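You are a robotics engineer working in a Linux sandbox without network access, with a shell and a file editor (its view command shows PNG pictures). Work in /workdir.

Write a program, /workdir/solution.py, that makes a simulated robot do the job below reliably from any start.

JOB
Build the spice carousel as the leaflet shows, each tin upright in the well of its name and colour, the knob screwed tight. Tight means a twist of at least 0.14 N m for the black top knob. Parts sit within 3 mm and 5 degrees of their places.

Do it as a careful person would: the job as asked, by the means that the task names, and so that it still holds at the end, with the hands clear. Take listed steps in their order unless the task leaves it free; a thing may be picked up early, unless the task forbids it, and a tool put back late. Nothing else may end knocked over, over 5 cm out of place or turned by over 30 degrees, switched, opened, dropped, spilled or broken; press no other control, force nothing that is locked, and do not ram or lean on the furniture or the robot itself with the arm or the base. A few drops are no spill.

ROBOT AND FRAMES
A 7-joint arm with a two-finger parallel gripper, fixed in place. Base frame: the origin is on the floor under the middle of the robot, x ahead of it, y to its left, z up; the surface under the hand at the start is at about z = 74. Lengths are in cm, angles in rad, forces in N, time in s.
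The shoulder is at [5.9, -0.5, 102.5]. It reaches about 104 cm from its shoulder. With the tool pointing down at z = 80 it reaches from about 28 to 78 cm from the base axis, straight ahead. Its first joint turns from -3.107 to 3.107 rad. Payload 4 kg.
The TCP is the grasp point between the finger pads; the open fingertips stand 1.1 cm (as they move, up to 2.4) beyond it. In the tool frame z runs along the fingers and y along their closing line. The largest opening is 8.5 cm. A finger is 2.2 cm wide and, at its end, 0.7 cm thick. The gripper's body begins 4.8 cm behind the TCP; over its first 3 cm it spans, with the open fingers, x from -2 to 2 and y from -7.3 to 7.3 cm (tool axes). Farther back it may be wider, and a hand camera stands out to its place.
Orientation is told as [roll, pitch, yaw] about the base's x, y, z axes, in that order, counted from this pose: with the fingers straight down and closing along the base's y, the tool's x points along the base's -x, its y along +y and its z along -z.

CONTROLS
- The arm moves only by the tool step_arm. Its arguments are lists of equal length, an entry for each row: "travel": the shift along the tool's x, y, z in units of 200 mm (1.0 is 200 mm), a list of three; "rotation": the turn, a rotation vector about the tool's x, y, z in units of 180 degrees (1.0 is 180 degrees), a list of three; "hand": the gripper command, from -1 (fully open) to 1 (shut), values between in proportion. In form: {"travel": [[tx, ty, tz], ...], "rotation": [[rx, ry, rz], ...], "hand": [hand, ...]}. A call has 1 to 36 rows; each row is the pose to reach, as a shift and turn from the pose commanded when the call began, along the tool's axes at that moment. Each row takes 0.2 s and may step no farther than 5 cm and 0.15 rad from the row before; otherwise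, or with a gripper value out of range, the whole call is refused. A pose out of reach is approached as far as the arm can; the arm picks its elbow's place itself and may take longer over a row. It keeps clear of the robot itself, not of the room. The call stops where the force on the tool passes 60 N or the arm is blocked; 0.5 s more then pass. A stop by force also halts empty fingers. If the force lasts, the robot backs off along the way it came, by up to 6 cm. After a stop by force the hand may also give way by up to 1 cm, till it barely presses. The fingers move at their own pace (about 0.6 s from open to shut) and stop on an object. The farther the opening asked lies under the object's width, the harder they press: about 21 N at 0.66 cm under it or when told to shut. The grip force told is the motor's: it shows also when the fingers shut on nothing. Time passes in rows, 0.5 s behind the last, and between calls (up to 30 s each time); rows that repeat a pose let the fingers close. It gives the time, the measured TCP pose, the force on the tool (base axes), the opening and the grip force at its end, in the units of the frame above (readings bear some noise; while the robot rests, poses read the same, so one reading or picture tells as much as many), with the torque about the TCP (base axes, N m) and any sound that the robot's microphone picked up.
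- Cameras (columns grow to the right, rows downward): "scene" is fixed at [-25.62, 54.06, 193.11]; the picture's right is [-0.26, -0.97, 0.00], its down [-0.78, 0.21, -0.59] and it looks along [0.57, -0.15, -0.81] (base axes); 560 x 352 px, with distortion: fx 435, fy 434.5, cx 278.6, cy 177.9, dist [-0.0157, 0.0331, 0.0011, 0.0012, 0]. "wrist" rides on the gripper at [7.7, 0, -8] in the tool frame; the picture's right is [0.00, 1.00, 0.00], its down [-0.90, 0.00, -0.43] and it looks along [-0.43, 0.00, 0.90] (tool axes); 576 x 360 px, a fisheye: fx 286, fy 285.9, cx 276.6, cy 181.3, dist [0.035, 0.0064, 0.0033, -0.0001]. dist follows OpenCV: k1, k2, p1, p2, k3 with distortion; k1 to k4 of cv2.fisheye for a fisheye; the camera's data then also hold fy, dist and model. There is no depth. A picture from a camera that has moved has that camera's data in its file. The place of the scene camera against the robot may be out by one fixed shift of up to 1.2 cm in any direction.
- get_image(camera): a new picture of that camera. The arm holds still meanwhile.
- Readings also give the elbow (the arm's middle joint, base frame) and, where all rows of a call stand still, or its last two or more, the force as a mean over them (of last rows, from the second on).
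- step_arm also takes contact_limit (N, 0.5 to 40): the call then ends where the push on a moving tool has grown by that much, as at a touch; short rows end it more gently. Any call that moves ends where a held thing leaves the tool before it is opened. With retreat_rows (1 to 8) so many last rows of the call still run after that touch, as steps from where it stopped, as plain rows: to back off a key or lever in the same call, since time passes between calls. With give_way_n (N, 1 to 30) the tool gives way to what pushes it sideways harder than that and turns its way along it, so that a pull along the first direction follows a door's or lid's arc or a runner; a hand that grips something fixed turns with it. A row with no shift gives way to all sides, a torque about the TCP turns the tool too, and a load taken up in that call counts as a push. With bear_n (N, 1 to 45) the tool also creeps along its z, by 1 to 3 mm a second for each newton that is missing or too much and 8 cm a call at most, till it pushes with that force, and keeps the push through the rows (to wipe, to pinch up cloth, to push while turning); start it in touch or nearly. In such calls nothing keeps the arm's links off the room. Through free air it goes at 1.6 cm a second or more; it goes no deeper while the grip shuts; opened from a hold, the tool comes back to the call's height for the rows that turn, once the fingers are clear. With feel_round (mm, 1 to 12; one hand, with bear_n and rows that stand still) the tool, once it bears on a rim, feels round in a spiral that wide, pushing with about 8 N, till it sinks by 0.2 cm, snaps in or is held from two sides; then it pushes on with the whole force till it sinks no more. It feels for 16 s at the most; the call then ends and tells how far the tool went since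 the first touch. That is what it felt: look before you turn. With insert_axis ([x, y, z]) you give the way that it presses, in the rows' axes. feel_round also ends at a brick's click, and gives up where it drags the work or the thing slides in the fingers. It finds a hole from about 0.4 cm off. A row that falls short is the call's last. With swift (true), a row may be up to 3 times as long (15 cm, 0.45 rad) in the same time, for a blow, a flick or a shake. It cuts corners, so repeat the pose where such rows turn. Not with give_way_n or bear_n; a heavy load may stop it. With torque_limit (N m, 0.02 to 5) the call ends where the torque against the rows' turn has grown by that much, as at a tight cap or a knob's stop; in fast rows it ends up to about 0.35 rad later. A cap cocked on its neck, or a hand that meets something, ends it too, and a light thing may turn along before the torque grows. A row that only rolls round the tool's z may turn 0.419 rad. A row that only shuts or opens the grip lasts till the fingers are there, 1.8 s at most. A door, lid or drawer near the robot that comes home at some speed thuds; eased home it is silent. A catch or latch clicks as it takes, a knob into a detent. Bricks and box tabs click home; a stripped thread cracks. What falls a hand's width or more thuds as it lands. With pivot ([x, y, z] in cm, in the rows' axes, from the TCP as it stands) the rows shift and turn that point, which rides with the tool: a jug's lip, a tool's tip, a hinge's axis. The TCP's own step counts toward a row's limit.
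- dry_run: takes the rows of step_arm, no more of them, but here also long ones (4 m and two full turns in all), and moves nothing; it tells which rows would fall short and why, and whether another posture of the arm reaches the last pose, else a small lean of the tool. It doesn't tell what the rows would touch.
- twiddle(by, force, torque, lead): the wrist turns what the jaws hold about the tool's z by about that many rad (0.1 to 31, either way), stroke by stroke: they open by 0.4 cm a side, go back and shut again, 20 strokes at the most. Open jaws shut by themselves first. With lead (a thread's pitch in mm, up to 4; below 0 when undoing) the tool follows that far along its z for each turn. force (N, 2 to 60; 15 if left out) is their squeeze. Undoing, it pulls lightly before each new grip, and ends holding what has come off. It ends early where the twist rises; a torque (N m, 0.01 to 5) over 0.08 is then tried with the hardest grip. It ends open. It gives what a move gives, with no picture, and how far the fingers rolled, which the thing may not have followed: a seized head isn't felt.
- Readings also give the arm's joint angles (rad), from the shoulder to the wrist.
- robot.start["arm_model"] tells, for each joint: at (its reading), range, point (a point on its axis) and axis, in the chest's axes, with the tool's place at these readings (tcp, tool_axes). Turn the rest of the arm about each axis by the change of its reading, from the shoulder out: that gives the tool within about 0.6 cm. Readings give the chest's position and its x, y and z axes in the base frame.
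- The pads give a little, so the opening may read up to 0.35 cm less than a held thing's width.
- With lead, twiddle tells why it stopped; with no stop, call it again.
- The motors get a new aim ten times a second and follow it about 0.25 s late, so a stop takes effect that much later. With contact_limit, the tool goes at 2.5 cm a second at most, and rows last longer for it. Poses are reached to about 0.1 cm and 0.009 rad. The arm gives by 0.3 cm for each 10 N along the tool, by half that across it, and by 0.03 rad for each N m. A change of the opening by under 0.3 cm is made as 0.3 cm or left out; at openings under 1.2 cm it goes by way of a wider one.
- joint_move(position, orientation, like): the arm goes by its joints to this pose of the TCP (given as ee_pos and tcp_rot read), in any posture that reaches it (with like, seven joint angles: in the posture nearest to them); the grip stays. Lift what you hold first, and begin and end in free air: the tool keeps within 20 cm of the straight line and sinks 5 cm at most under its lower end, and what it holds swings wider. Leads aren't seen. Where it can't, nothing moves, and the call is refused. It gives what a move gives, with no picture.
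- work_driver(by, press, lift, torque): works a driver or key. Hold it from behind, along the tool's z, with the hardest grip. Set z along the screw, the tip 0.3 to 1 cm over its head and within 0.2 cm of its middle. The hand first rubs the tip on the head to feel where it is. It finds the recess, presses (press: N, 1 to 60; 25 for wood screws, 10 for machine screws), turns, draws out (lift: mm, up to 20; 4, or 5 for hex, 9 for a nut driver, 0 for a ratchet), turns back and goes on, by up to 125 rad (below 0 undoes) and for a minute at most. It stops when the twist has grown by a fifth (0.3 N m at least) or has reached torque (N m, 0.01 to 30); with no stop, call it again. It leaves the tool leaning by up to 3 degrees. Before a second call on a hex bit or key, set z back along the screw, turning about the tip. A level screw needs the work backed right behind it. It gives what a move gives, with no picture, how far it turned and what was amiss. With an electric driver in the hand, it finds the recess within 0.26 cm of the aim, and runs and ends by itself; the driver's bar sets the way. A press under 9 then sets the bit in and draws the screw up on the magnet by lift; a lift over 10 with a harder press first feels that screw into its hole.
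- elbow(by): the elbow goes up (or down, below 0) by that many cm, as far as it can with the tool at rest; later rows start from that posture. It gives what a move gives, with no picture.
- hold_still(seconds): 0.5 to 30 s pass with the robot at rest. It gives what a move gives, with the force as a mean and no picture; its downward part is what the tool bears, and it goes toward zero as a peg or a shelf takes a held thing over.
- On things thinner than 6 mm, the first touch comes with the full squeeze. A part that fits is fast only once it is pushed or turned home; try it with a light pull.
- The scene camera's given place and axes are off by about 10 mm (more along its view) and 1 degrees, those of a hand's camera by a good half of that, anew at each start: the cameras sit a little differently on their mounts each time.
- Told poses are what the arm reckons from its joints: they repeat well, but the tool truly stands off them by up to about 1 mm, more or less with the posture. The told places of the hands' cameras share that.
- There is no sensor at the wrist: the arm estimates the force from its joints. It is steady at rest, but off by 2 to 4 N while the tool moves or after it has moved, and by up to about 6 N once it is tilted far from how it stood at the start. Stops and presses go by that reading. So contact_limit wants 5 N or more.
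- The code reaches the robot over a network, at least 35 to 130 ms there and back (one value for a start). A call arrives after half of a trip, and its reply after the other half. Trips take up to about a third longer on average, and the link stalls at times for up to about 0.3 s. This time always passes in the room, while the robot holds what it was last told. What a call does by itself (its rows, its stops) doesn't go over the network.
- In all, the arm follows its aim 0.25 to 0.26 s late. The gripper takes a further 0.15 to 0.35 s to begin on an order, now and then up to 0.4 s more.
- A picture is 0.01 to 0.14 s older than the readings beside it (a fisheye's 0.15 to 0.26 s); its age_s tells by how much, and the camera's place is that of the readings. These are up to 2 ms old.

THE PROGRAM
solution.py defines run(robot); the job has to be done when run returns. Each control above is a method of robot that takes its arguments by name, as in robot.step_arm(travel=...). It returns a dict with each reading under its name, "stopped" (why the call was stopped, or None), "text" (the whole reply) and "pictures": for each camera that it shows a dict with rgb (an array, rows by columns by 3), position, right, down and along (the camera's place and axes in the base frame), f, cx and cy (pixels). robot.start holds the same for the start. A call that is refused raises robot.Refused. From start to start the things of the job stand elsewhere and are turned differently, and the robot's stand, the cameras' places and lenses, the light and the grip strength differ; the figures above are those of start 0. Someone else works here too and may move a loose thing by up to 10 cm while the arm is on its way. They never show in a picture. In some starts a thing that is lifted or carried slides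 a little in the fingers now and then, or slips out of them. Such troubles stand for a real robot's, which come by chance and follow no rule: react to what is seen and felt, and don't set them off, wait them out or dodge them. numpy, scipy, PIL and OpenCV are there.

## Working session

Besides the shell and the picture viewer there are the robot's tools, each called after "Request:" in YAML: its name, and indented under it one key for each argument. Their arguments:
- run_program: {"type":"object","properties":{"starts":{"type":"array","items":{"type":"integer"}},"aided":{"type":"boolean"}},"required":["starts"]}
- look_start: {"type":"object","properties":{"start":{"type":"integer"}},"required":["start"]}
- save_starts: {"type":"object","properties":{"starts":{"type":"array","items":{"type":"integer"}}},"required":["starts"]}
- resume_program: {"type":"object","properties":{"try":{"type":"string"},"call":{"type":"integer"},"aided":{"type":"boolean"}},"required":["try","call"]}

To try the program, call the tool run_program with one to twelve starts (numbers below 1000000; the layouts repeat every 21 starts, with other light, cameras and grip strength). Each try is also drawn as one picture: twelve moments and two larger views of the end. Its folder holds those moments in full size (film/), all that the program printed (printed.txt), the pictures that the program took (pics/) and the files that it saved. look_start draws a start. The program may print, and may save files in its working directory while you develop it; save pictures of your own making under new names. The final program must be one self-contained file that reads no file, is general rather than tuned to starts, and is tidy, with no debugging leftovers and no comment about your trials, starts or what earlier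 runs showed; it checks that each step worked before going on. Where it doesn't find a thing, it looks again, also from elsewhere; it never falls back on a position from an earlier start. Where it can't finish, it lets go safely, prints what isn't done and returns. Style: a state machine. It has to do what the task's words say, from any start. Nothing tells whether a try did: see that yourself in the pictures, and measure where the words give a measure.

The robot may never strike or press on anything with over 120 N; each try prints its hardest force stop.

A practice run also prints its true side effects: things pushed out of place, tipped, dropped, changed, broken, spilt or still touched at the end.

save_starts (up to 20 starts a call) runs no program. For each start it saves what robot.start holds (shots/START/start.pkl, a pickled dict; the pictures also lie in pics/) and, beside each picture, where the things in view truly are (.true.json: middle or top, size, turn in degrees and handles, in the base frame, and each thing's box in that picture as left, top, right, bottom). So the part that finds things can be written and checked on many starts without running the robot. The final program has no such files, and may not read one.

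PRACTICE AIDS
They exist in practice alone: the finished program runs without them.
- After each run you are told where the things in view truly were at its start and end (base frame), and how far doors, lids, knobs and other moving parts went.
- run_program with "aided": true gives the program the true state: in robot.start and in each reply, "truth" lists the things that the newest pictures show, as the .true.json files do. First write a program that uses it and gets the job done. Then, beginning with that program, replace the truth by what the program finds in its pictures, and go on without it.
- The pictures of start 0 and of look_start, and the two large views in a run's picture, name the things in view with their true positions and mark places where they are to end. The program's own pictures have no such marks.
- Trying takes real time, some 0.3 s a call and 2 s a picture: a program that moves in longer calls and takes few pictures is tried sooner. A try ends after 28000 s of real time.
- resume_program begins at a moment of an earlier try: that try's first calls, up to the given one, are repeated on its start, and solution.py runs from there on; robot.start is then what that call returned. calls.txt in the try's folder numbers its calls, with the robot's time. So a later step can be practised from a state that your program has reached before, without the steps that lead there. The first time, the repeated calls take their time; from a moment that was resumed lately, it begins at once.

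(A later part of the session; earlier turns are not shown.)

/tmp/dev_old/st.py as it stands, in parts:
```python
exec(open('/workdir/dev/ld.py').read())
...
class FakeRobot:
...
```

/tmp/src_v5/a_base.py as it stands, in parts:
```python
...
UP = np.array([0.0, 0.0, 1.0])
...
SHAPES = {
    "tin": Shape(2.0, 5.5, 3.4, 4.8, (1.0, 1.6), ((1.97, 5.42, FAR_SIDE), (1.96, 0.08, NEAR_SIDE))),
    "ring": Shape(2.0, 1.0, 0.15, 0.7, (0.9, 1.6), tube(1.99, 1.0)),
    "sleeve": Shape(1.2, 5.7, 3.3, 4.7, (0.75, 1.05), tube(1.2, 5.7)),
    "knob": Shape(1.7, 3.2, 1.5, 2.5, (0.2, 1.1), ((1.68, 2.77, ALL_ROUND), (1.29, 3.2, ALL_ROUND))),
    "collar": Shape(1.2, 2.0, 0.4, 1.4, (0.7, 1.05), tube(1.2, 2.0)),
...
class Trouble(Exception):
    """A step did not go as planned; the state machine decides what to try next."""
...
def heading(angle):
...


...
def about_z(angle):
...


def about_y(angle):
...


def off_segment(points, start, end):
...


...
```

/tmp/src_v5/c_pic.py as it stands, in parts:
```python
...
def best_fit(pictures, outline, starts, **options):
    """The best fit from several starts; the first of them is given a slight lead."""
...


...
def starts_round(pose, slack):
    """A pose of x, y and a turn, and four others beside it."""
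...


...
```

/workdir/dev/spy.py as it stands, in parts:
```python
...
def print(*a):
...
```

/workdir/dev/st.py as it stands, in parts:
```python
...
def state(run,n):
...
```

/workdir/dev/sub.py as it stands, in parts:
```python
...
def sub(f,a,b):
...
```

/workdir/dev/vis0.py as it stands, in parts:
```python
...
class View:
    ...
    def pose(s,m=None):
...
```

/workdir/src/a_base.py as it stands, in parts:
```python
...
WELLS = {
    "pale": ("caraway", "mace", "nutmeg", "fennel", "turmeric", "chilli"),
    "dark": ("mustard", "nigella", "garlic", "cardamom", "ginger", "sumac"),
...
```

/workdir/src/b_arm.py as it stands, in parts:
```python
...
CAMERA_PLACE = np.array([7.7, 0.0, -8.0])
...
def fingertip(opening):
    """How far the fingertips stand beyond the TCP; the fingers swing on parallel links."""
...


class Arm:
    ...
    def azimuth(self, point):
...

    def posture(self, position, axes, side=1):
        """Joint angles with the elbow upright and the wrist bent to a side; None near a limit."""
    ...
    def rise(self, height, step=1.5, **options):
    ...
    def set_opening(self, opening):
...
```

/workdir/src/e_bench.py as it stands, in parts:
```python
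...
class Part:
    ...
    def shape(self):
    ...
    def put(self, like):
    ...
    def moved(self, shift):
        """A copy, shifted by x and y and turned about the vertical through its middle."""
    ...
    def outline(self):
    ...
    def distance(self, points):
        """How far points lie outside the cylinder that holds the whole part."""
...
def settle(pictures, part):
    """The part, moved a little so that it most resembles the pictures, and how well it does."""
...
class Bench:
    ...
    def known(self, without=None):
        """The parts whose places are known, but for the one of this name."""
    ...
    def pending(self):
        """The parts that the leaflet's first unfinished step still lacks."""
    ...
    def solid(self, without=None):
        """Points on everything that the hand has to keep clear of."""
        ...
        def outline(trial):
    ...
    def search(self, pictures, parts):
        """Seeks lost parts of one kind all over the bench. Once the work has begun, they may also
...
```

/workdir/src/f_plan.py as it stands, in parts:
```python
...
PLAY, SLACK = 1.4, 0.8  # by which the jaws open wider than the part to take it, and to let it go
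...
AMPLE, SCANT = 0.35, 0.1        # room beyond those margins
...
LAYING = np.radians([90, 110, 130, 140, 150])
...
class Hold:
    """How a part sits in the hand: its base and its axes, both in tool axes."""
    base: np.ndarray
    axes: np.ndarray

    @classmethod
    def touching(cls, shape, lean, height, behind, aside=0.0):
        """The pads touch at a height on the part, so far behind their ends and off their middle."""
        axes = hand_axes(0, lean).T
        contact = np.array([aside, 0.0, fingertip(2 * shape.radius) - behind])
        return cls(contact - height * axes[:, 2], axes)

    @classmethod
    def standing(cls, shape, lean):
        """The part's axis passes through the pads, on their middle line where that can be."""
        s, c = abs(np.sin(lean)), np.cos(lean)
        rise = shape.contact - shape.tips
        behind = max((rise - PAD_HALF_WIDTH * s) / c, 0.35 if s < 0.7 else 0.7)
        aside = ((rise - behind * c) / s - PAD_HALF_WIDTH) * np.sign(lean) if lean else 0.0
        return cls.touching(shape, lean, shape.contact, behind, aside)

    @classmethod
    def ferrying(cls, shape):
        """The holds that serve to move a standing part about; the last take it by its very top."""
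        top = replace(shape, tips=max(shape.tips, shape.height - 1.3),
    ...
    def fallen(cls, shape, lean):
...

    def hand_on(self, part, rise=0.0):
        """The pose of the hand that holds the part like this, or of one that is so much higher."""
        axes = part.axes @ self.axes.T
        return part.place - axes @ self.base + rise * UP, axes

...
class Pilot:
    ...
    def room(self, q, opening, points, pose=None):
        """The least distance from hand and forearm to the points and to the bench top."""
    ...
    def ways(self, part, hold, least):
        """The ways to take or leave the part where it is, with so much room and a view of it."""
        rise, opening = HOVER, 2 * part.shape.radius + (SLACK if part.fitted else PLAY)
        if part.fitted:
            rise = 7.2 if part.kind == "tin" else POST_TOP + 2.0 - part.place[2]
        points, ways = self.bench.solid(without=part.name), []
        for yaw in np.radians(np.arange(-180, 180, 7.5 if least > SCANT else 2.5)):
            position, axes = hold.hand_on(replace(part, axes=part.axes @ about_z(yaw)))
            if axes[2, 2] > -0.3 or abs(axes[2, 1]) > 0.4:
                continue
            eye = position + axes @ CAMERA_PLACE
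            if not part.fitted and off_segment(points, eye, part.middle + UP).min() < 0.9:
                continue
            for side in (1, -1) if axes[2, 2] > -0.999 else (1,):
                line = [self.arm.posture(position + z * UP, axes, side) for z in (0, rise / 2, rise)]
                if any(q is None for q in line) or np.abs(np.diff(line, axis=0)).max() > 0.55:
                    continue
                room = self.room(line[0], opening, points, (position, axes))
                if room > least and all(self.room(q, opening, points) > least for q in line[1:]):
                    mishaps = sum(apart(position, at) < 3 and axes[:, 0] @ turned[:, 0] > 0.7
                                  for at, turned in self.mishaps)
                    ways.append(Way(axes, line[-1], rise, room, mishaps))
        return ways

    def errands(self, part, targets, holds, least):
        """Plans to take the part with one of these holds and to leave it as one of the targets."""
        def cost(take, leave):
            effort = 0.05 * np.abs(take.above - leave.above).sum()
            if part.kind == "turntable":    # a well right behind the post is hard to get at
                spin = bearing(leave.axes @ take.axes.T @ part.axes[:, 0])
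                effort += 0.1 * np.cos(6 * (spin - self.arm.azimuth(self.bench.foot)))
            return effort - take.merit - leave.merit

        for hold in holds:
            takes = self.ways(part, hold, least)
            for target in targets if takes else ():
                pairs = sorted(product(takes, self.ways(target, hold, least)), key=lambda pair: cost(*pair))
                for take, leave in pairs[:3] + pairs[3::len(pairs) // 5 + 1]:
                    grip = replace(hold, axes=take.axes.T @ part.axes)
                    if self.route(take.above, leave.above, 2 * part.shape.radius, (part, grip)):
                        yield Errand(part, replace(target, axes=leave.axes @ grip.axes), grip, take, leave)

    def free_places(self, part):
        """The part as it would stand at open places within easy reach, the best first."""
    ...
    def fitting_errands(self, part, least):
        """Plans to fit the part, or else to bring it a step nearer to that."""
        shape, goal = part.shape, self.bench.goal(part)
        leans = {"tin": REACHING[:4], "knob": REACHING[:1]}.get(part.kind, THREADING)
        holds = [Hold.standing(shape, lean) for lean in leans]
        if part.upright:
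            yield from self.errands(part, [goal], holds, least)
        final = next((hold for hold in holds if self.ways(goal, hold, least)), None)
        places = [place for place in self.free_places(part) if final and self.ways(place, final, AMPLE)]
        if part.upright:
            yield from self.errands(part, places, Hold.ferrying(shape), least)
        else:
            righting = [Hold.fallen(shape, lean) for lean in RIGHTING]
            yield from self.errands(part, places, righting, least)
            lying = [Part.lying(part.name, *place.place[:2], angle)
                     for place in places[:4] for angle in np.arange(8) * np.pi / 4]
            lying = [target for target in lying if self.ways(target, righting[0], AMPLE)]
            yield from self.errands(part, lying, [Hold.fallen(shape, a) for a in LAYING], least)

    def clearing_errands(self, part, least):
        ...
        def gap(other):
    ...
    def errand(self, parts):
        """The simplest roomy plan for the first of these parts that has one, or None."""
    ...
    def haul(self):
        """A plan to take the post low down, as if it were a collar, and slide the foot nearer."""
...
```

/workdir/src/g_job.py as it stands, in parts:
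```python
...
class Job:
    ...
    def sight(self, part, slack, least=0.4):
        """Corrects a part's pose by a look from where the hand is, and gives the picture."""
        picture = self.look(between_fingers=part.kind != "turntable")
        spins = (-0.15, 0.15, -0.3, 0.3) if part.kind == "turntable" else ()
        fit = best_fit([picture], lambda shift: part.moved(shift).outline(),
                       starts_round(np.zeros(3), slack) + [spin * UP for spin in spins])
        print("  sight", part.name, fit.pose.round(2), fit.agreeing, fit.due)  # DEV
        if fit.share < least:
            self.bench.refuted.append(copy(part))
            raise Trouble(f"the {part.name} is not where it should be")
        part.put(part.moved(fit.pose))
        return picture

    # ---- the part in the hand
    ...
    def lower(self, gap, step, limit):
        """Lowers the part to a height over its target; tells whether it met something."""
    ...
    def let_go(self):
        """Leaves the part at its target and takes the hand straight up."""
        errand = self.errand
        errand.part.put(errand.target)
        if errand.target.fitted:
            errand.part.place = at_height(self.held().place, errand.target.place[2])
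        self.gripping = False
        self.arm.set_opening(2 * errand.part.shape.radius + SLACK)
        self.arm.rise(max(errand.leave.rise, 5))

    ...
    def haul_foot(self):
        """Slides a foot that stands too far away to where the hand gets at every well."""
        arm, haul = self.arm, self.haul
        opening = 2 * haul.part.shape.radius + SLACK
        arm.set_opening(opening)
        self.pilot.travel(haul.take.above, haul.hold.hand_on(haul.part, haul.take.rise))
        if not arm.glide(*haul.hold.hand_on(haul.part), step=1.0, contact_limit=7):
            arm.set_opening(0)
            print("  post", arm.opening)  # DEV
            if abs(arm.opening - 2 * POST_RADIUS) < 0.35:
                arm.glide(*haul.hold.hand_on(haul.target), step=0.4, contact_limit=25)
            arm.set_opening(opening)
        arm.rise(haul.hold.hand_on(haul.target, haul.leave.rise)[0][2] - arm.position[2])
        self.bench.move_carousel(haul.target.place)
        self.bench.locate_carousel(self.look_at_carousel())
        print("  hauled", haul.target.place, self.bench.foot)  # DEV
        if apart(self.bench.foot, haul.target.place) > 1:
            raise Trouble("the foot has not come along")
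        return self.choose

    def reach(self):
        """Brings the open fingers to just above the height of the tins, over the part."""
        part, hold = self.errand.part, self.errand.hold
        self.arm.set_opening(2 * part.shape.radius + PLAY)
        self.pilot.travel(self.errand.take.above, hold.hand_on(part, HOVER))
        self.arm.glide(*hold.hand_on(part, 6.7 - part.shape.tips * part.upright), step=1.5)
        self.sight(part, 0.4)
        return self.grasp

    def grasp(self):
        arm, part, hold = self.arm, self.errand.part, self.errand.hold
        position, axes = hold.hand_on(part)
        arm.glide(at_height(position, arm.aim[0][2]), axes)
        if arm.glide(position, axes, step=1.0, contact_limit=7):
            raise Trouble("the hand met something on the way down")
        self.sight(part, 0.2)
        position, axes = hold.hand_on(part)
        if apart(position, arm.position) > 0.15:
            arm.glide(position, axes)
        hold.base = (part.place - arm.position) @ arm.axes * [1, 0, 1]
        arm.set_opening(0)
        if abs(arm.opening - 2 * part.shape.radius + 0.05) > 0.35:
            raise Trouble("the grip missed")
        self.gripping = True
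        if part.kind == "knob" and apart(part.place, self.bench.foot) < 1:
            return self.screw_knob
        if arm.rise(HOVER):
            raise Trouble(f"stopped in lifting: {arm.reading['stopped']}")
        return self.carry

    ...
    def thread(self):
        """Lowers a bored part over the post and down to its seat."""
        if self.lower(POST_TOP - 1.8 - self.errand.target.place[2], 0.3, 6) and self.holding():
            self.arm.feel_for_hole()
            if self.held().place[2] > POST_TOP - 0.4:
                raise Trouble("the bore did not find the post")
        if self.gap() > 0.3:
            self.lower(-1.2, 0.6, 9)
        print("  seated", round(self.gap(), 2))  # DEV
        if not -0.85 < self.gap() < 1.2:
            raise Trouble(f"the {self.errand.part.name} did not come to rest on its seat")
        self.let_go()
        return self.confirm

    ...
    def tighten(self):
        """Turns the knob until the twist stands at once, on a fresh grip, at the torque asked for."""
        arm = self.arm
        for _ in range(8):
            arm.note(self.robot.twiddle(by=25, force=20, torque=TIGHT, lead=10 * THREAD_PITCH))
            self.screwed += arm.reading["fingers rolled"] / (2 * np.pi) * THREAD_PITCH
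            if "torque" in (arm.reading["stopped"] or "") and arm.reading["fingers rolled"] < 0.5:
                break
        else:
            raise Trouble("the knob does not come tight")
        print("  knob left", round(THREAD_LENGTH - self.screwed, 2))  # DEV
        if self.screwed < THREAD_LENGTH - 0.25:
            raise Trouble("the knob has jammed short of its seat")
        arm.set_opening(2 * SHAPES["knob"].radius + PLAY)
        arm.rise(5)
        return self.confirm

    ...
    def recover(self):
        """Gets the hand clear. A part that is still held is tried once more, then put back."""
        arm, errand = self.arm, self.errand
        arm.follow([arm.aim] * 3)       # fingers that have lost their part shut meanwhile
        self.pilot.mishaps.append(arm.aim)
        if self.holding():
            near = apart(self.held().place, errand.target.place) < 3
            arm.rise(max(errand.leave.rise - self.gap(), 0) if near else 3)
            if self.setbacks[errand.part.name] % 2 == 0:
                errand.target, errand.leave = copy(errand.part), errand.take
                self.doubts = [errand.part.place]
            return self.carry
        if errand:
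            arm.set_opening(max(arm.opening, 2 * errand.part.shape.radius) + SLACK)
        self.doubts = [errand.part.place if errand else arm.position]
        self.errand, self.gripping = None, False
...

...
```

```bash
cd /workdir; cat > /tmp/t1.py <<'E'
exec(open('/workdir/dev/st.py').read())
j=state('036_start299',352); b=j.bench; P=j.pilot
print(b.foot, j.arm.shoulder,[(p.name,p.place.round(1)) for p in b.known()])
part=b.parts['turmeric']; print(part.place, part.axes[:,2], part.middle, b.leaflet)
for lean in (-20,-10,0,10,20,30,40,50,60,70,80,90,100,110,120,130,140,150,160):
    h=Hold.fallen(part.shape,np.radians(lean))
    w=P.ways(part,h,SCANT); 
    # reasons
    points=b.solid(without=part.name); why=[]
    for yaw in np.radians(np.arange(-180,180,2.5)):
        position,axes=h.hand_on(replace(part,axes=part.axes@about_z(yaw)))
        if axes[2,2]>-0.3 or abs(axes[2,1])>0.4: continue
        eye=position+axes@CAMERA_PLACE
        if off_segment(points,eye,part.middle+UP).min()<0.9: why.append('eye'); continue
        for side in (1,-1):
            line=[j.arm.posture(position+z*UP,axes,side) for z in (0,4,8)]
            if any(q is None for q in line): why.append('ik'); continue
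            if np.abs(np.diff(line,axis=0)).max()>0.55: why.append('jump'); continue
            r=[P.room(q,5.4,points) for q in line]; why.append('room%.1f'%min(r))
    print(lean,len(w),max([x.room for x in w],default=0),Counter(why).most_common(6))
t=time.time(); e=P.errand(b.pending()); print(e and (e.part.name,e.target.place), time.time()-t)
E
python3 /tmp/t1.py
```

```text
[49.7  19.61 74.  ] [  5.99   0.01 102.47] [('first ring', array([49.7, 19.6, 76.5])), ('pale', array([49.7, 19.6, 77.5])), ('sleeve', array([22.8, 40.5, 74. ])), ('second ring', array([17.8, 34.6, 74. ])), ('dark', array([67.6,  9.8, 74. ])), ('collar', array([53.2, -3.9, 74. ])), ('knob', array([29.8, 27.6, 74. ])), ('caraway', array([47.5, 25. , 78. ])), ('mace', array([53.3, 24.2, 78. ])), ('nutmeg', array([55.4, 18.8, 78. ])), ('fennel', array([51.9, 14.2, 78. ])), ('turmeric', array([39.6, 10.3, 76. ])), ('chilli', array([44. , 20.4, 78. ])), ('mustard', array([19.8, 56.4, 74. ])), ('nigella', array([94.5,  1.6, 74. ])), ('garlic', array([ 65.9, -15.4,  74. ])), ('cardamom', array([27.5, 50.1, 74. ])), ('ginger', array([ 78.5, -16.2,  74. ])), ('sumac', array([ 7.3, 43.5, 74. ]))]
[39.64 10.35 76.  ] [-0.28  0.96  0.  ] [38.88 12.99 76.  ] [67.66 27.42 -0.71]
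-20 0 0 [('room-0.2', 13), ('ik', 10), ('room-0.3', 6), ('room-0.7', 3), ('room-1.1', 3), ('room-1.5', 3)]
-10 0 0 []
0 0 0 []
10 0 0 []
20 0 0 [('room-4.0', 15), ('room-4.1', 12), ('ik', 10), ('room-3.9', 1)]
30 0 0 [('room-1.9', 18), ('ik', 9), ('room-1.8', 6), ('room-1.7', 5)]
40 0 0 [('room-0.2', 18), ('ik', 8), ('room-1.5', 3), ('room-1.1', 3), ('room-0.7', 3), ('room-0.3', 3)]
50 0 0 [('room-0.2', 21), ('ik', 8), ('room-1.3', 3), ('room-1.0', 3), ('room-0.6', 3)]
60 0 0 [('room-0.2', 22), ('ik', 7), ('room-1.1', 3), ('room-0.7', 3), ('room-0.3', 3)]
70 0 0 [('room-0.2', 23), ('ik', 9), ('room-0.3', 2), ('room0.0', 2), ('room-0.1', 1), ('room-0.7', 1)]
80 0 0 [('ik', 17), ('room-0.2', 14), ('room0.0', 3), ('room-0.0', 2), ('jump', 1), ('room-0.3', 1)]
90 0 0 [('ik', 27), ('room-0.2', 10), ('room-0.0', 1)]
100 0 0 [('ik', 21), ('room-0.2', 12), ('room0.0', 2), ('room-0.1', 2), ('room-0.5', 1)]
110 0 0 [('room-0.2', 16), ('ik', 10), ('room0.0', 6), ('room-0.1', 2), ('room-0.3', 2), ('room-0.7', 2)]
120 0 0 [('room-0.2', 16), ('ik', 9), ('room-0.3', 3), ('room0.0', 3), ('room-0.1', 2), ('room-0.7', 2)]
130 0 0 [('room-0.2', 19), ('ik', 8), ('room-1.3', 4), ('room-1.0', 3), ('room-0.6', 3), ('room0.0', 1)]
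140 0 0 [('room-0.2', 15), ('ik', 9), ('room-1.5', 4), ('room-1.1', 3), ('room-0.7', 3), ('room-0.3', 3)]
150 0 0 [('room-0.2', 15), ('ik', 10), ('room-1.5', 4), ('room-1.2', 3), ('room-0.8', 3), ('room-0.4', 3)]
160 0 0 [('ik', 11), ('room-0.2', 11), ('room-0.3', 6), ('room-1.5', 4), ('room-1.1', 3), ('room-0.7', 3)]
None 3.917383909225464
```

```bash
cd /workdir; python3 - <<'E'
import glob,re
from collections import Counter
C=Counter(); runs=sorted(glob.glob('runs/0[23]*/log.txt')); n=0
for f in runs:
    if not f[5:8] in('027','028','030','031','036'): continue
    n+=1; st=''
    for l in open(f):
        if l.startswith('=='): st=l
        if l.startswith('Trouble'):
            m=re.search(r"\('([a-z ]+)'",st); part=m[1] if m else '-'
            kind=part if part in('pale','dark','sleeve','collar','knob','-') else 'ring' if 'ring' in part else 'tin'
            msg=re.sub(r'row \d+|the (first |second )?\w+ (is|has|did|sits)','',l.strip())[11:80]
            C[(kind,msg)]+=1
print(n)
for k,v in sorted(C.items()): print(v,k)
E
```

```text
60
21 ('-', 'choose:  out of sight or out of reach.')
7 ('-', 'survey:  not in sight.')
1 ('collar', 'grasp:  not where it should be.')
2 ('collar', 'grasp: stopped in lifting: stopped in : the held thing left the tool;')
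5 ('collar', 'reach:  not where it should be.')
1 ('knob', 'screw_knob:  not catch the thread.')
1 ('pale', 'carry:  askew in the fingers.')
2 ('pale', 'grasp: stopped in lifting: stopped in : the held thing left the tool;')
3 ('pale', 'thread:  not come to rest on its seat.')
1 ('ring', 'carry: stopped on the way: the held thing left the tool; the commande')
1 ('ring', 'confirm:  not stayed in its place.')
2 ('ring', 'peek:  not where it was.')
1 ('ring', 'thread:  not come to rest on its seat.')
2 ('sleeve', 'carry: stopped on the way: the held thing left the tool; the commande')
3 ('sleeve', 'grasp:  not where it should be.')
4 ('sleeve', 'grasp: stopped in lifting: stopped in : the held thing left the tool;')
2 ('sleeve', 'reach:  not where it should be.')
1 ('sleeve', 'reach: stopped on the way: the force on the tool passed its limit at ')
1 ('sleeve', 'thread:  not come to rest on its seat.')
2 ('tin', 'carry:  slipped out.')
10 ('tin', 'carry: stopped on the way: the held thing left the tool; the commande')
1 ('tin', 'confirm:  not where it should be.')
1 ('tin', 'grasp:  not where it should be.')
22 ('tin', 'grasp: stopped in lifting: stopped in : the held thing left the tool;')
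1 ('tin', 'grasp: the hand met something on the way down.')
8 ('tin', 'reach:  not where it should be.')
```

```bash
cd /workdir; cp -r src /tmp/src_v6; grep -n "shape.radius" src/f_plan.py src/g_job.py; cat > /tmp/e1.py <<'E'
exec(open('/workdir/dev/sub.py').read())
sub('f_plan.py','''    """How a part sits in the hand: its base and its axes, both in tool axes."""
    base: np.ndarray
    axes: np.ndarray
''','''    """How a part sits in the hand: its base and its axes, both in tool axes."""
    base: np.ndarray
    axes: np.ndarray
    width: float        # between the pads
''')
sub('f_plan.py','''        return cls(contact - height * axes[:, 2], axes)
''','''        return cls(contact - height * axes[:, 2], axes, 2 * shape.radius)
''')
sub('f_plan.py','''    def hand_on(self, part, rise=0.0):''','''    @classmethod
    def by_its_ends(cls, shape, side):
        """For a part that has rolled up against something, so that no finger fits beside it."""
        axes = about_z(side * np.pi / 2) @ about_y(np.pi / 2)
        contact = (fingertip(shape.height) - 0.45 * shape.radius) * UP
        return cls(contact - shape.height / 2 * axes[:, 2], axes, shape.height)

    @property
    def endwise(self):
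        return abs(self.axes[1, 2]) > 0.9

    def hand_on(self, part, rise=0.0):''')
sub('f_plan.py','''HOVER, 2 * part.shape.radius + (SLACK''','''HOVER, hold.width + (SLACK''')
sub('f_plan.py','''leave.above, 2 * part.shape.radius, (part, grip))''','''leave.above, hold.width, (part, grip))''')
sub('f_plan.py','''            yield from self.errands(part, lying, [Hold.fallen(shape, a) for a in LAYING], least)
''','''            laying = ([Hold.fallen(shape, lean) for lean in LAYING]
                      + [Hold.by_its_ends(shape, side) for side in (1, -1)])
            yield from self.errands(part, lying, laying, least)
''')
sub('g_job.py','''self.arm.set_opening(2 * errand.part.shape.radius + SLACK)
        self.arm.rise(max(errand.leave''','''self.arm.set_opening(errand.hold.width + SLACK)
        self.arm.rise(max(errand.leave''')
sub('g_job.py','''opening = 2 * haul.part.shape.radius + SLACK''','''opening = haul.hold.width + SLACK''')
sub('g_job.py','''self.arm.set_opening(2 * part.shape.radius + PLAY)''','''self.arm.set_opening(hold.width + PLAY)''')
sub('g_job.py','''abs(arm.opening - 2 * part.shape.radius + 0.05)''','''abs(arm.opening - hold.width + 0.05)''')
sub('g_job.py','''max(arm.opening, 2 * errand.part.shape.radius)''','''max(arm.opening, errand.hold.width)''')
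sub('g_job.py','''arm.set_opening(2 * SHAPES["knob"].radius + PLAY)''','''arm.set_opening(self.errand.hold.width + PLAY)''')
sub('g_job.py','''        hold.base = (part.place - arm.position) @ arm.axes * [1, 0, 1]
''','''        hold.base = np.where([1, 0, 1], (part.place - arm.position) @ arm.axes, hold.base)
''')
sub('g_job.py','''        if self.gap() > 0.3:
            self.lower(-1.2, 0.6, 9)
''','''        for least in (0.3, 1.2, 1.2):       # a bore that rubs on the post may end a move early
            if self.gap() > least:
                self.lower(-1.2, 0.6, 9)
''')
E
python3 /tmp/e1.py; cat dev/spy.py | sed -n 1,200p | cut -c1-200
```

```text
src/f_plan.py:31:        contact = np.array([aside, 0.0, fingertip(2 * shape.radius) - behind])
src/f_plan.py:53:        return cls.touching(shape, lean, 0.72 * shape.height, 0.45 * shape.radius)
src/f_plan.py:121:        rise, opening = HOVER, 2 * part.shape.radius + (SLACK if part.fitted else PLAY)
src/f_plan.py:158:                    if self.route(take.above, leave.above, 2 * part.shape.radius, (part, grip)):
src/g_job.py:74:        return self.gripping and self.arm.opening > self.errand.part.shape.radius
src/g_job.py:137:        self.arm.set_opening(2 * errand.part.shape.radius + SLACK)
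src/g_job.py:233:        opening = 2 * haul.part.shape.radius + SLACK
src/g_job.py:253:        self.arm.set_opening(2 * part.shape.radius + PLAY)
src/g_job.py:271:        if abs(arm.opening - 2 * part.shape.radius + 0.05) > 0.35:
src/g_job.py:417:            arm.set_opening(max(arm.opening, 2 * errand.part.shape.radius) + SLACK)


# ======== development hooks ========
import pickle as _pk, time as _tm, base64 as _b64, zlib as _zl, traceback as _tb
_LOG=open('log.txt','w'); _print=print
def print(*a):
    _print(*a,file=_LOG); _LOG.flush()
    if str(a[0]).startswith(('Not done','Done','CRASH','Trouble')): _print(*a)
np.set_printoptions(precision=2,suppress=True,linewidth=170)
class _Spy:
    def __init__(s,r,n=0): s.r=r; s.start=r.start; s.Refused=r.Refused; s.n=n; s.meta=[]; s.job=None; s.state=''; s.truths=[]; s.moves=[]
    def __getattr__(s,name):
        f=getattr(s.r,name)
        def call(**k):
            cpu=_tm.process_time()-s.__dict__.get('cpu',0); before=s.__dict__.get('last')
            try: o=f(**k)
            except s.r.Refused as e:
                print('   #%d REFUSED'%s.n,name,str(e)[:200]); raise
            s.n+=1; s.last=(o['clock'],np.array(o['joint angles'])) if 'clock' in o else before; s.cpu=_tm.process_time()
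            if name=='joint_move' and before: s.moves.append((s.n,s.state,o['clock']-before[0],cpu,before[1],np.array(o['joint angles']),np.array(k['like'])))
            if 'truth' in o: s.truths.append((s.n,o['truth']))
            if name=='get_image':
                j=s.job; e=j.errand
                s.meta.append(dict(n=s.n,state=s.state,part=e and e.part.name,hold=e and (e.hold.base.copy(),e.hold.axes.copy()),place=e and e.part.place,axes=e and e.part.axes,reading={a:b for a,b in
                print('   #%d picture'%s.n)
            else:
                opt={a:b for a,b in k.items() if a not in('travel','rotation','hand','position','orientation','like','insert_axis')}
                if opt or o['stopped'] or name!='step_arm':
                    txt=' | '.join(l for l in o['text'].split('\n') if not l.startswith(('clock','ee_pos','tcp_rot','force:','moment:','finger_','joint angles','elbow','chest','truth','joints allow'))
                    print('   #%d'%s.n,name,opt or '','t%.0f'%o['clock'],np.array(o['ee_pos']),'F',np.round(o['force'],1),'gap',o['finger_gap'],txt.replace('the force on the tool changed by as much as
            return o
        return call
def _dump(j,state):
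    d={k:v for k,v in j.__dict__.items() if k not in('robot','arm','pilot','views','step')}
    return _pk.dumps((_plain(d),state.__name__,j.arm.command,j.robot.n))
def _plain(v):
    if type(v).__name__ in('Part','Bench','Hold','Errand','Way','Plan'): return ('@',type(v).__name__,_plain(v.__dict__),id(v))
    if isinstance(v,Counter): return v
    if isinstance(v,dict): return {k:_plain(x) for k,x in v.items() if k!='views'}
    if isinstance(v,list): return [_plain(x) for x in v]
    if callable(v): return ('@','state',v.__name__)
    return v
def _build(v,j,memo):
    if isinstance(v,Counter): return v
    if isinstance(v,tuple) and len(v)>=3 and isinstance(v[0],str) and v[0]=='@':
        if v[1]=='Delaunay': return None
        if v[1]=='state': return getattr(j,v[2])
        if v[3] in memo: return memo[v[3]]
        o=Bench() if v[1]=='Bench' else object.__new__(globals()[v[1]]); o.__dict__.update(_build(v[2],j,memo))
        memo[v[3]]=o
        return o
    if isinstance(v,dict): return {k:_build(x,j,memo) for k,x in v.items()}
    if isinstance(v,list): return [_build(x,j,memo) for x in v]
    return v
_RESUME=None
_keep={}
_HOOK=None
def run(robot):
    spy=_Spy(robot); t0=_tm.time(); states={}
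    if _RESUME:
        d,name,cmd,n,model=_pk.loads(_zl.decompress(_b64.b64decode(_RESUME)))
        spy.start=dict(spy.start); spy.start.update(model); spy.n=n
    j=Job(spy); spy.job=j; first=j.find_foot
    if _RESUME:
        j.__dict__.update(_build(d,j,{})); j.pilot=Pilot(j.arm,j.bench); j.arm.command=cmd; first=getattr(j,name); j.views=[]
        spy.n-=1; j.arm.note(spy.hold_still(seconds=.5))
    model={k:spy.start[k] for k in('arm_model','chest position')}
    def step(state):
        spy.state=state.__name__; e=j.errand
        print('== %s after #%d'%(state.__name__,spy.n),(e.part.name,round(np.degrees(np.arctan2(e.hold.axes[0,2],-e.hold.axes[2,2]))),'' if e.target.fitted else 'ferry') if e and state.__name__!='choo
        st=_pk.loads(_dump(j,state)); b=st[0]['bench'][2]
        if b['plan']: b['plan'],b['margins']=_keep.setdefault(0,(b['plan'],b['margins']))
        states[spy.n]=st+(model,)
        if _HOOK:
            r=_HOOK(j,state)
            if r is not False: return r
        return state()
    j.step=step
    try: j.run(first)
    except Exception: print('CRASH',_tb.format_exc()[-1500:])
    print('Done in %.0f s, %d calls, fitted %d'%(_tm.time()-t0,spy.n,sum(p.fitted for p in j.bench.parts.values())))
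    _pk.dump(dict(meta=spy.meta,states=states,truths=spy.truths,moves=spy.moves),open('meta.pkl','wb'))
```

```bash
cd /workdir; ls dev; for f in dev/h_*.py; do echo "## $f"; head -c 1500 $f; done 2>/dev/null | head -120
```

```text
arm0.py
base.py
brief.py
build.py
collect.py
detours.py
exp1.py
exp2.py
h_lay.py
h_probe.py
h_right.py
hand.py
kin.py
ld.py
moves.py
show.py
simplan.py
slides.py
spy.py
st.py
sub.py
vis0.py
## dev/h_lay.py

# experiment: lay parts down on purpose, then take survey pictures
_todo=['nutmeg','garlic','sumac','mustard','nigella','mace','sleeve','collar','knob']
CARRYING_TILT=3.14
def _HOOK(j,state):
    if state.__name__=='choose':
        while _todo:
            part=j.bench.parts[_todo.pop(0)]; sh=part.shape; rng=np.random.default_rng(len(_todo))
            places=j.pilot.free_places(part)
            lying=[Part(part.name,p.place+sh.radius*UP-sh.height/2*heading(a),about_z(a)@about_y(np.pi/2)) for p in places[:3] for a in rng.permutation(8)*np.pi/4+.3]
            holds=[Hold.fallen(sh,l) for l in np.radians([60,50,70])]
            e=next(j.pilot.errands(part,lying,holds,SCANT),None)
            print('lay',part.name,e and (e.target.place,e.target.axes[:,2]))
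            if e: j.errand=e; return j.reach
        for p in j.bench.known(): print(p.name,p.place,p.axes[:,2])
        b=j.bench
        for u,v in SURVEY: j.look_down(b.foot+about_z(b.along)@[u,v,0])
        for p in b.known():
            if not p.upright:
                for t in (0,2.1,4.2): j.look_down(p.middle+10*heading(t),30)
        return None
    return False
## dev/h_probe.py
def _HOOK(j,state):
    arm=j.arm
    q=j.errand.take.above; pose=j.errand.hold.hand_on(j.errand.part,HOVER)
    arm.set_opening(5.4)
    a=arm.joints; home=arm.aim
    for k in range(14):
        t=arm.reading['clock']
        arm.swing(q,pose)
        d=arm.reading['clock']-t; jj=arm.joints
        t=arm.reading['clock']
        for s in (0.75,0.5,0.25): arm.swing(a+(q-a)*s)
        arm.swing(a,home)
        j.look()
        f=[(t['centre'],t['yaw']) for t in j.robot.truths[-1][1] if 'foot' in t['name']]
        _print(round(d,2),jj,f,arm.joints-a)
        if f and abs(f[0][0][1]-22.3)>1: break
    return None
## dev/h_right.py

# experiment: go on from a state in which parts lie about, with their places forgotten
_once=[1]
def _HOOK(j,state):
    if _once:
        _once.pop()
        for p in j.bench.known():
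            if not p.upright: print('was',p.name,p.place,p.axes[:,2]); p.place=None; p.axes=np.eye(3)
        j.errand=None; j.doubts=[j.bench.foot]; return j.survey
    return False
```

```bash
cd /workdir; cat > /tmp/e2.py <<'E'
exec(open('/workdir/dev/sub.py').read())
sub('g_job.py','''        spins = (-0.15, 0.15, -0.3, 0.3) if part.kind == "turntable" else ()
        fit = best_fit([picture], lambda shift: part.moved(shift).outline(),
                       starts_round(np.zeros(3), slack) + [spin * UP for spin in spins])
        print("  sight", part.name, fit.pose.round(2), fit.agreeing, fit.due)  # DEV
        if fit.share < least:
            self.bench.refuted.append(copy(part))
            raise Trouble(f"the {part.name} is not where it should be")
        part.put(part.moved(fit.pose))
        return picture
''','''        if self.errand.hold.endwise:    # the camera then sees the part's rims edge on
            seen, sureness = settle([picture], part)
            print("  endwise", part.name, seen.middle, seen.middle - part.middle, seen.axes[:, 2], round(sureness, 2))  # DEV
        else:
            spins = (-0.15, 0.15, -0.3, 0.3) if part.kind == "turntable" else ()
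            fit = best_fit([picture], lambda shift: part.moved(shift).outline(),
                           starts_round(np.zeros(3), slack) + [spin * UP for spin in spins])
            print("  sight", part.name, fit.pose.round(2), fit.agreeing, fit.due)  # DEV
            seen, sureness = part.moved(fit.pose), fit.share
        if sureness < least:
            self.bench.refuted.append(copy(part))
            raise Trouble(f"the {part.name} is not where it should be")
        part.put(seen)
        return picture
''')
E
python3 /tmp/e2.py
cat > dev/h_beside.py <<'E'

# experiment: lay parts down right beside the foot, forget them, and go on with the job
_todo=['nutmeg','sleeve','garlic','knob','collar']; _stage={}
_TILT=CARRYING_TILT
def _HOOK(j,state):
    global CARRYING_TILT
    if state.__name__=='choose' and _todo is not None:
        while _todo:
            part=j.bench.parts[_todo[0]]; sh=part.shape; b=j.bench; k=_stage[part.name]=_stage.get(part.name,0)+1
            if part.place is None or k>2 or (k==2 and part.upright): _todo.pop(0); continue
            CARRYING_TILT=3.14
            if part.upright:
                places=j.pilot.free_places(part)
                lying=[Part.lying(part.name,*p.place[:2],a+.3) for p in places[:3] for a in np.arange(8)*np.pi/4]
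                holds=[Hold.fallen(sh,l) for l in np.radians([60,50,70])]
            else:
                r=(10.3 if part.kind=='tin' else 8.2+sh.radius)
                lying=[Part.lying(part.name,*(b.foot+r*heading(a))[:2],a+s*np.pi/2) for a in j.arm.azimuth(b.foot)+np.pi+np.array([0,.8,-.8,1.6,-1.6,2.3,-2.3]) for s in (1,-1)]
                lying=[p for p in lying if min(o.distance(p.middle) for o in b.known(part.name))>4.5]
                holds=[Hold.by_its_ends(sh,s) for s in (1,-1)]
            e=next(j.pilot.errands(part,lying,holds,SCANT),None)
            print('lay',part.name,k,e and (e.target.middle,e.target.axes[:,2]))
            if e: j.errand=e; return j.reach
        if not _stage.get('done'):
            _stage['done']=1; CARRYING_TILT=_TILT
            for p in j.bench.known():
                if not p.upright: print('was',p.name,p.middle,p.axes[:,2]); p.place=None; p.axes=np.eye(3)
            j.errand=None; j.doubts=[j.bench.foot]; return j.survey
    return False
E
cat > /tmp/t2.py <<'E'
exec(open('/workdir/dev/st.py').read())
j=state('036_start299',352); b=j.bench; P=j.pilot
t=time.time(); e=P.errand(b.pending()); print(e and (e.part.name,e.target.place,e.hold,e.take,e.leave), time.time()-t)
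E
python3 dev/build.py dev dev/h_beside.py; cat dev/ld.py | head -5; python3 /tmp/t2.py
```

```text
import glob,pickle,time,os,sys
import numpy as np
np.set_printoptions(precision=2,suppress=True,linewidth=170)
for f in sorted(glob.glob('/workdir/src/*.py')): exec(compile(open(f).read(),f,'exec'))
def load(d,mount=np.zeros(6)):
('turmeric', array([41.03,  3.64, 76.  ]), Hold(base=array([-0.  ,  2.75,  1.14]), axes=array([[ 0., -1.,  0.],
       [ 0., -0., -1.],
       [ 1.,  0.,  0.]]), width=5.5), Way(axes=array([[ 0.96,  0.28, -0.  ],
       [ 0.28, -0.96,  0.  ],
       [-0.  , -0.  , -1.  ]]), above=array([ 0.38,  0.4 ,  0.  ,  2.09, -0.  ,  0.65, -0.1 ]), rise=8.0, room=np.float64(1.452973623807004), mishaps=0), Way(axes=array([[ 0.  , -1.  ,  0.  ],
       [-0.97, -0.  ,  0.26],
       [-0.26, -0.  , -0.97]]), above=array([-0.12,  0.47,  0.  ,  2.02, -0.4 ,  0.72, -1.14]), rise=8.0, room=np.float64(3.0), mishaps=0)) 2.001871347427368
```

Request:
run_program:
  starts: [316,319,323,326]
  aided: true

```text
start 316: the program ran to its end; ended at 1357 s after 742 calls; force stops 0; side effects: none; picture: runs/037_start316/film.png
truly, at the start (base frame, cm): carousel foot middle [42.4, -23.9, 84.3], turned -48.0 degrees; chilli tin middle [11.5, -37.5, 76.7], turned -71.0 degrees; turmeric tin middle [49.2, -5.8, 76.7], turned 167.0 degrees; fennel tin middle [18.8, -17.1, 76.7], turned -76.0 degrees; nutmeg tin middle [74.4, 2.0, 76.7], turned -122.0 degrees; mace tin middle [53.3, 11.0, 76.7], turned -117.0 degrees; caraway tin middle [7.2, -48.4, 76.7], turned -85.0 degrees; pale wooden turntable middle [60.9, -13.7, 75.8], turned -132.0 degrees; white bearing ring middle [44.4, 3.6, 74.5], turned 85.0 degrees; sumac tin middle [72.5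, 20.1, 76.7], turned 154.0 degrees; ginger tin middle [21.4, -29.8, 76.7], turned -90.0 degrees; cardamom tin middle [59.5, 18.7, 76.7], turned 85.0 degrees; garlic tin middle [11.9, -62.4, 76.7], turned -164.0 degrees; nigella tin middle [3.3, -40.1, 76.7], turned 79.0 degrees; mustard tin middle [35.4, -3.6, 76.7], turned -131.0 degrees; dark wooden turntable middle [29.8, -41.3, 75.8], turned -138.0 degrees
truly, at the end (base frame, cm): carousel foot middle [42.4, -23.9, 84.3], turned -48.0 degrees; chilli tin middle [38.9, -19.2, 80.8], turned 19.0 degrees; turmeric tin middle [36.6, -24.6, 80.8], turned 144.0 degrees; fennel tin middle [40.1, -29.2, 80.9], turned -128.0 degrees; nutmeg tin middle [33.4, -18.0, 76.0], turned 147.0 degrees; mace tin middle [48.2, -23.2, 80.9], turned -162.0 degrees; caraway tin middle [44.8, -18.5, 80.8], turned -72.0 degrees; pale wooden turntable middle [42.4, -23.9, 79.3], turned -144.0 degrees; white bearing ring middle [44.4, 3.6, 74.5], turned 85.0 degrees; sumac tin middle [72.5, 20.1, 76.7], turned 154.0 degrees; ginger tin middle [21.4, -29.8, 76.7], turned -90.0 degrees; cardamom tin middle [59.5, 18.7, 76.7], turned 85.0 degrees; garlic tin middle [32.1, -26.1, 76.0], turned -168.0 degrees; nigella tin middle [3.3, -40.1, 76.7], turned 79.0 degrees; mustard tin middle [42.3, -6.0, 76.7], turned -131.0 degrees; dark wooden turntable middle [29.8, -41.3, 75.8], turned -138.0 degrees
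Trouble in reach: the caraway is not where it should be.
Trouble in choose: the nutmeg is out of sight or out of reach.
Trouble in choose: the nutmeg is out of sight or out of reach.
Trouble in choose: the nutmeg is out of sight or out of reach.
Trouble in choose: the nutmeg is out of sight or out of reach.
Trouble in choose: the nutmeg is out of sight or out of reach.
Trouble in choose: the nutmeg is out of sight or out of reach.
Trouble in choose: the nutmeg is out of sight or out of reach.
Not done: nutmeg, sleeve, second ring, dark, mustard, nigella, garlic, cardamom, ginger, sumac, collar, knob not fitted.
Done in 1595 s, 741 calls, fitted 7

start 319: the program ran to its end; ended at 1736 s after 962 calls; force stops 0; side effects: none; picture: runs/037_start319/film.png
truly, at the start (base frame, cm): carousel foot middle [58.2, 33.3, 84.3], turned 48.0 degrees; chilli tin middle [85.8, -9.0, 76.7], turned -18.0 degrees; turmeric tin middle [27.7, 55.8, 76.7], turned -92.0 degrees; fennel tin middle [76.8, -8.0, 76.7], turned -151.0 degrees; nutmeg tin middle [20.9, 59.7, 76.7], turned -159.0 degrees; mace tin middle [19.7, 40.6, 76.7], turned -164.0 degrees; caraway tin middle [74.6, -16.0, 76.7], turned -94.0 degrees; pale wooden turntable middle [43.8, 48.1, 75.8], turned -45.0 degrees; white bearing ring middle [44.4, 28.3, 74.5], turned 92.0 degrees; sumac tin middle [30.3, 37.1, 76.7], turned -115.0 degrees; ginger tin middle [71.1, -2.3, 76.7], turned -142.0 degrees; cardamom tin middle [22.5, 47.5, 76.7], turned -154.0 degrees; garlic tin middle [62.9, -7.5, 76.7], turned 66.0 degrees; nigella tin middle [81.0, 8.1, 76.7], turned -39.0 degrees; mustard tin middle [9.9, 58.2, 76.7], turned 164.0 degrees; dark wooden turntable middle [72.1,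 19.8, 75.8], turned -45.0 degrees
truly, at the end (base frame, cm): carousel foot middle [58.2, 33.3, 84.3], turned 48.0 degrees; chilli tin middle [52.5, 33.0, 80.8], turned 57.0 degrees; turmeric tin middle [55.7, 28.2, 80.8], turned -130.0 degrees; caraway tin middle [55.0, 38.2, 80.9], turned 0.0 degrees; pale wooden turntable middle [58.3, 33.4, 79.3], turned -86.0 degrees; sumac tin middle [55.2, 28.5, 91.2], turned 170.0 degrees; ginger tin middle [60.9, 28.2, 91.2], turned -113.0 degrees; cardamom tin middle [64.0, 33.1, 91.3], turned 169.0 degrees; garlic tin middle [59.9, 43.2, 76.0], turned -100.0 degrees; nigella tin middle [55.7, 38.4, 91.3], turned -10.0 degrees; mustard tin middle [52.5, 33.6, 91.2], turned 110.0 degrees; dark wooden turntable middle [58.3, 33.3, 89.7], turned -32.0 degrees; brass collar middle [34.2, 27.2, 75.1], turned -72.0 degrees; black top knob middle [60.5, 5.1, 75.7], turned 152.0 degrees
Trouble in choose: the garlic is out of sight or out of reach.
Trouble in survey: not found: garlic.
Trouble in choose: the garlic is out of sight or out of reach.
Trouble in choose: the garlic is out of sight or out of reach.
Trouble in choose: the garlic is out of sight or out of reach.
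Trouble in choose: the garlic is out of sight or out of reach.
Trouble in choose: the garlic is out of sight or out of reach.
Not done: garlic, collar, knob not fitted.
Done in 1857 s, 960 calls, fitted 16

start 323: the program ran to its end; ended at 2012 s after 1001 calls; force stops 0; side effects: none; picture: runs/037_start323/film.png
truly, at the start (base frame, cm): carousel foot middle [51.9, 35.1, 84.3], turned 130.0 degrees; chilli tin middle [81.7, 15.7, 76.7], turned -64.0 degrees; turmeric tin middle [2.5, 56.3, 76.7], turned 14.0 degrees; fennel tin middle [82.5, 1.4, 76.7], turned -150.0 degrees; nutmeg tin middle [26.4, 39.0, 76.7], turned -116.0 degrees; mace tin middle [24.0, 30.4, 76.7], turned 40.0 degrees; caraway tin middle [66.7, -14.6, 76.7], turned 96.0 degrees; pale wooden turntable middle [36.8, 48.1, 75.8], turned -45.0 degrees; white bearing ring middle [13.2, 46.6, 74.5], turned 101.0 degrees; sumac tin middle [20.7, 54.8, 76.7], turned 83.0 degrees; ginger tin middle [65.4, 0.4, 76.7], turned -179.0 degrees; cardamom tin middle [12.9, 70.2, 76.7], turned 166.0 degrees; garlic tin middle [76.1, -5.8, 76.7], turned 43.0 degrees; nigella tin middle [90.1, 24.0, 76.7], turned -26.0 degrees; mustard tin middle [35.3, 72.0, 76.7], turned 63.0 degrees; dark wooden turntable middle [65.0, 21.0, 75.8], turned -43.0 degrees
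truly, at the end (base frame, cm): carousel foot middle [52.0, 35.1, 84.3], turned 128.0 degrees; chilli tin middle [46.3, 34.3, 80.8], turned -153.0 degrees; turmeric tin middle [49.9, 29.9, 80.8], turned -77.0 degrees; caraway tin middle [48.3, 39.7, 80.8], turned 92.0 degrees; pale wooden turntable middle [52.0, 35.2, 79.3], turned -81.0 degrees; sumac tin middle [49.2, 30.1, 91.2], turned -15.0 degrees; ginger tin middle [55.0, 30.3, 91.2], turned -150.0 degrees; cardamom tin middle [57.8, 35.3, 91.2], turned 43.0 degrees; garlic tin middle [54.6, 40.3, 91.2], turned 124.0 degrees; nigella tin middle [48.9, 40.1, 91.2], turned 97.0 degrees; mustard tin middle [46.2, 35.0, 91.2], turned 33.0 degrees; dark wooden turntable middle [51.9, 35.1, 89.7], turned -28.0 degrees; brass collar middle [51.9, 35.2, 92.5], turned -29.0 degrees; black top knob middle [52.0, 35.1, 95.3], turned 7.0 degrees; carousel leaflet middle [71.4, 47.0, 87.3], turned -46.0 degrees
Trouble in grasp: stopped in lifting: stopped in row 6: the held thing left the tool; the commanded pose is now the measured one.
Done: the carousel is built.
Done in 2130 s, 1001 calls, fitted 19

start 326: the program ran to its end; ended at 1813 s after 1053 calls; force stops 0; side effects: none; picture: runs/037_start326/film.png
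truly, at the start (base frame, cm): carousel foot middle [56.2, 34.1, 84.3], turned -48.0 degrees; chilli tin middle [49.2, 22.9, 76.7], turned -144.0 degrees; turmeric tin middle [22.7, 54.1, 76.7], turned 40.0 degrees; fennel tin middle [59.3, 11.0, 76.7], turned 123.0 degrees; nutmeg tin middle [44.1, 72.2, 76.7], turned -129.0 degrees; mace tin middle [27.4, 58.8, 76.7], turned 22.0 degrees; caraway tin middle [97.4, 20.8, 76.7], turned 120.0 degrees; pale wooden turntable middle [41.7, 50.9, 75.8], turned -35.0 degrees; white bearing ring middle [32.4, 39.6, 74.5], turned -39.0 degrees; sumac tin middle [15.6, 62.5, 76.7], turned 121.0 degrees; ginger tin middle [62.2, 0.3, 76.7], turned 16.0 degrees; cardamom tin middle [40.9, 29.6, 76.7], turned -155.0 degrees; garlic tin middle [78.3, -15.7, 76.7], turned 31.0 degrees; nigella tin middle [52.2, 12.9, 76.7], turned -40.0 degrees; mustard tin middle [31.8, 65.7, 76.7], turned -95.0 degrees; dark wooden turntable middle [76.2, 17.9, 75.8], turned -21.0 degrees
truly, at the end (base frame, cm): carousel foot middle [56.2, 34.1, 84.3], turned -48.0 degrees; chilli tin middle [50.5, 34.1, 80.8], turned -113.0 degrees; turmeric tin middle [53.3, 29.1, 80.8], turned -6.0 degrees; fennel tin middle [59.2, 29.0, 80.8], turned -163.0 degrees; mace tin middle [59.2, 39.2, 80.9], turned -23.0 degrees; caraway tin middle [53.4, 39.1, 80.8], turned 180.0 degrees; pale wooden turntable middle [56.2, 34.1, 79.3], turned -90.0 degrees; sumac tin middle [53.0, 29.4, 91.2], turned 12.0 degrees; ginger tin middle [58.6, 28.8, 91.2], turned 37.0 degrees; cardamom tin middle [62.1, 33.5, 91.3], turned 81.0 degrees; garlic tin middle [57.7, 44.4, 76.0], turned -97.0 degrees; nigella tin middle [53.8, 39.2, 91.3], turned 23.0 degrees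; mustard tin middle [50.5, 34.6, 91.2], turned -132.0 degrees; dark wooden turntable middle [56.3, 34.0, 89.7], turned -35.0 degrees; long steel spacer middle [56.2, 34.1, 84.0], turned -24.0 degrees; brass collar middle [30.2, 30.0, 75.1], turned 106.0 degrees
Trouble in survey: not found: second ring.
Trouble in choose: the garlic is out of sight or out of reach.
Trouble in choose: the garlic is out of sight or out of reach.
Trouble in choose: the garlic is out of sight or out of reach.
Trouble in choose: the garlic is out of sight or out of reach.
Trouble in choose: the garlic is out of sight or out of reach.
Trouble in choose: the garlic is out of sight or out of reach.
Trouble in grasp: the knob is not where it should be.
Trouble in choose: the garlic is out of sight or out of reach.
Not done: garlic, collar, knob not fitted.
Done in 2009 s, 1051 calls, fitted 16
```

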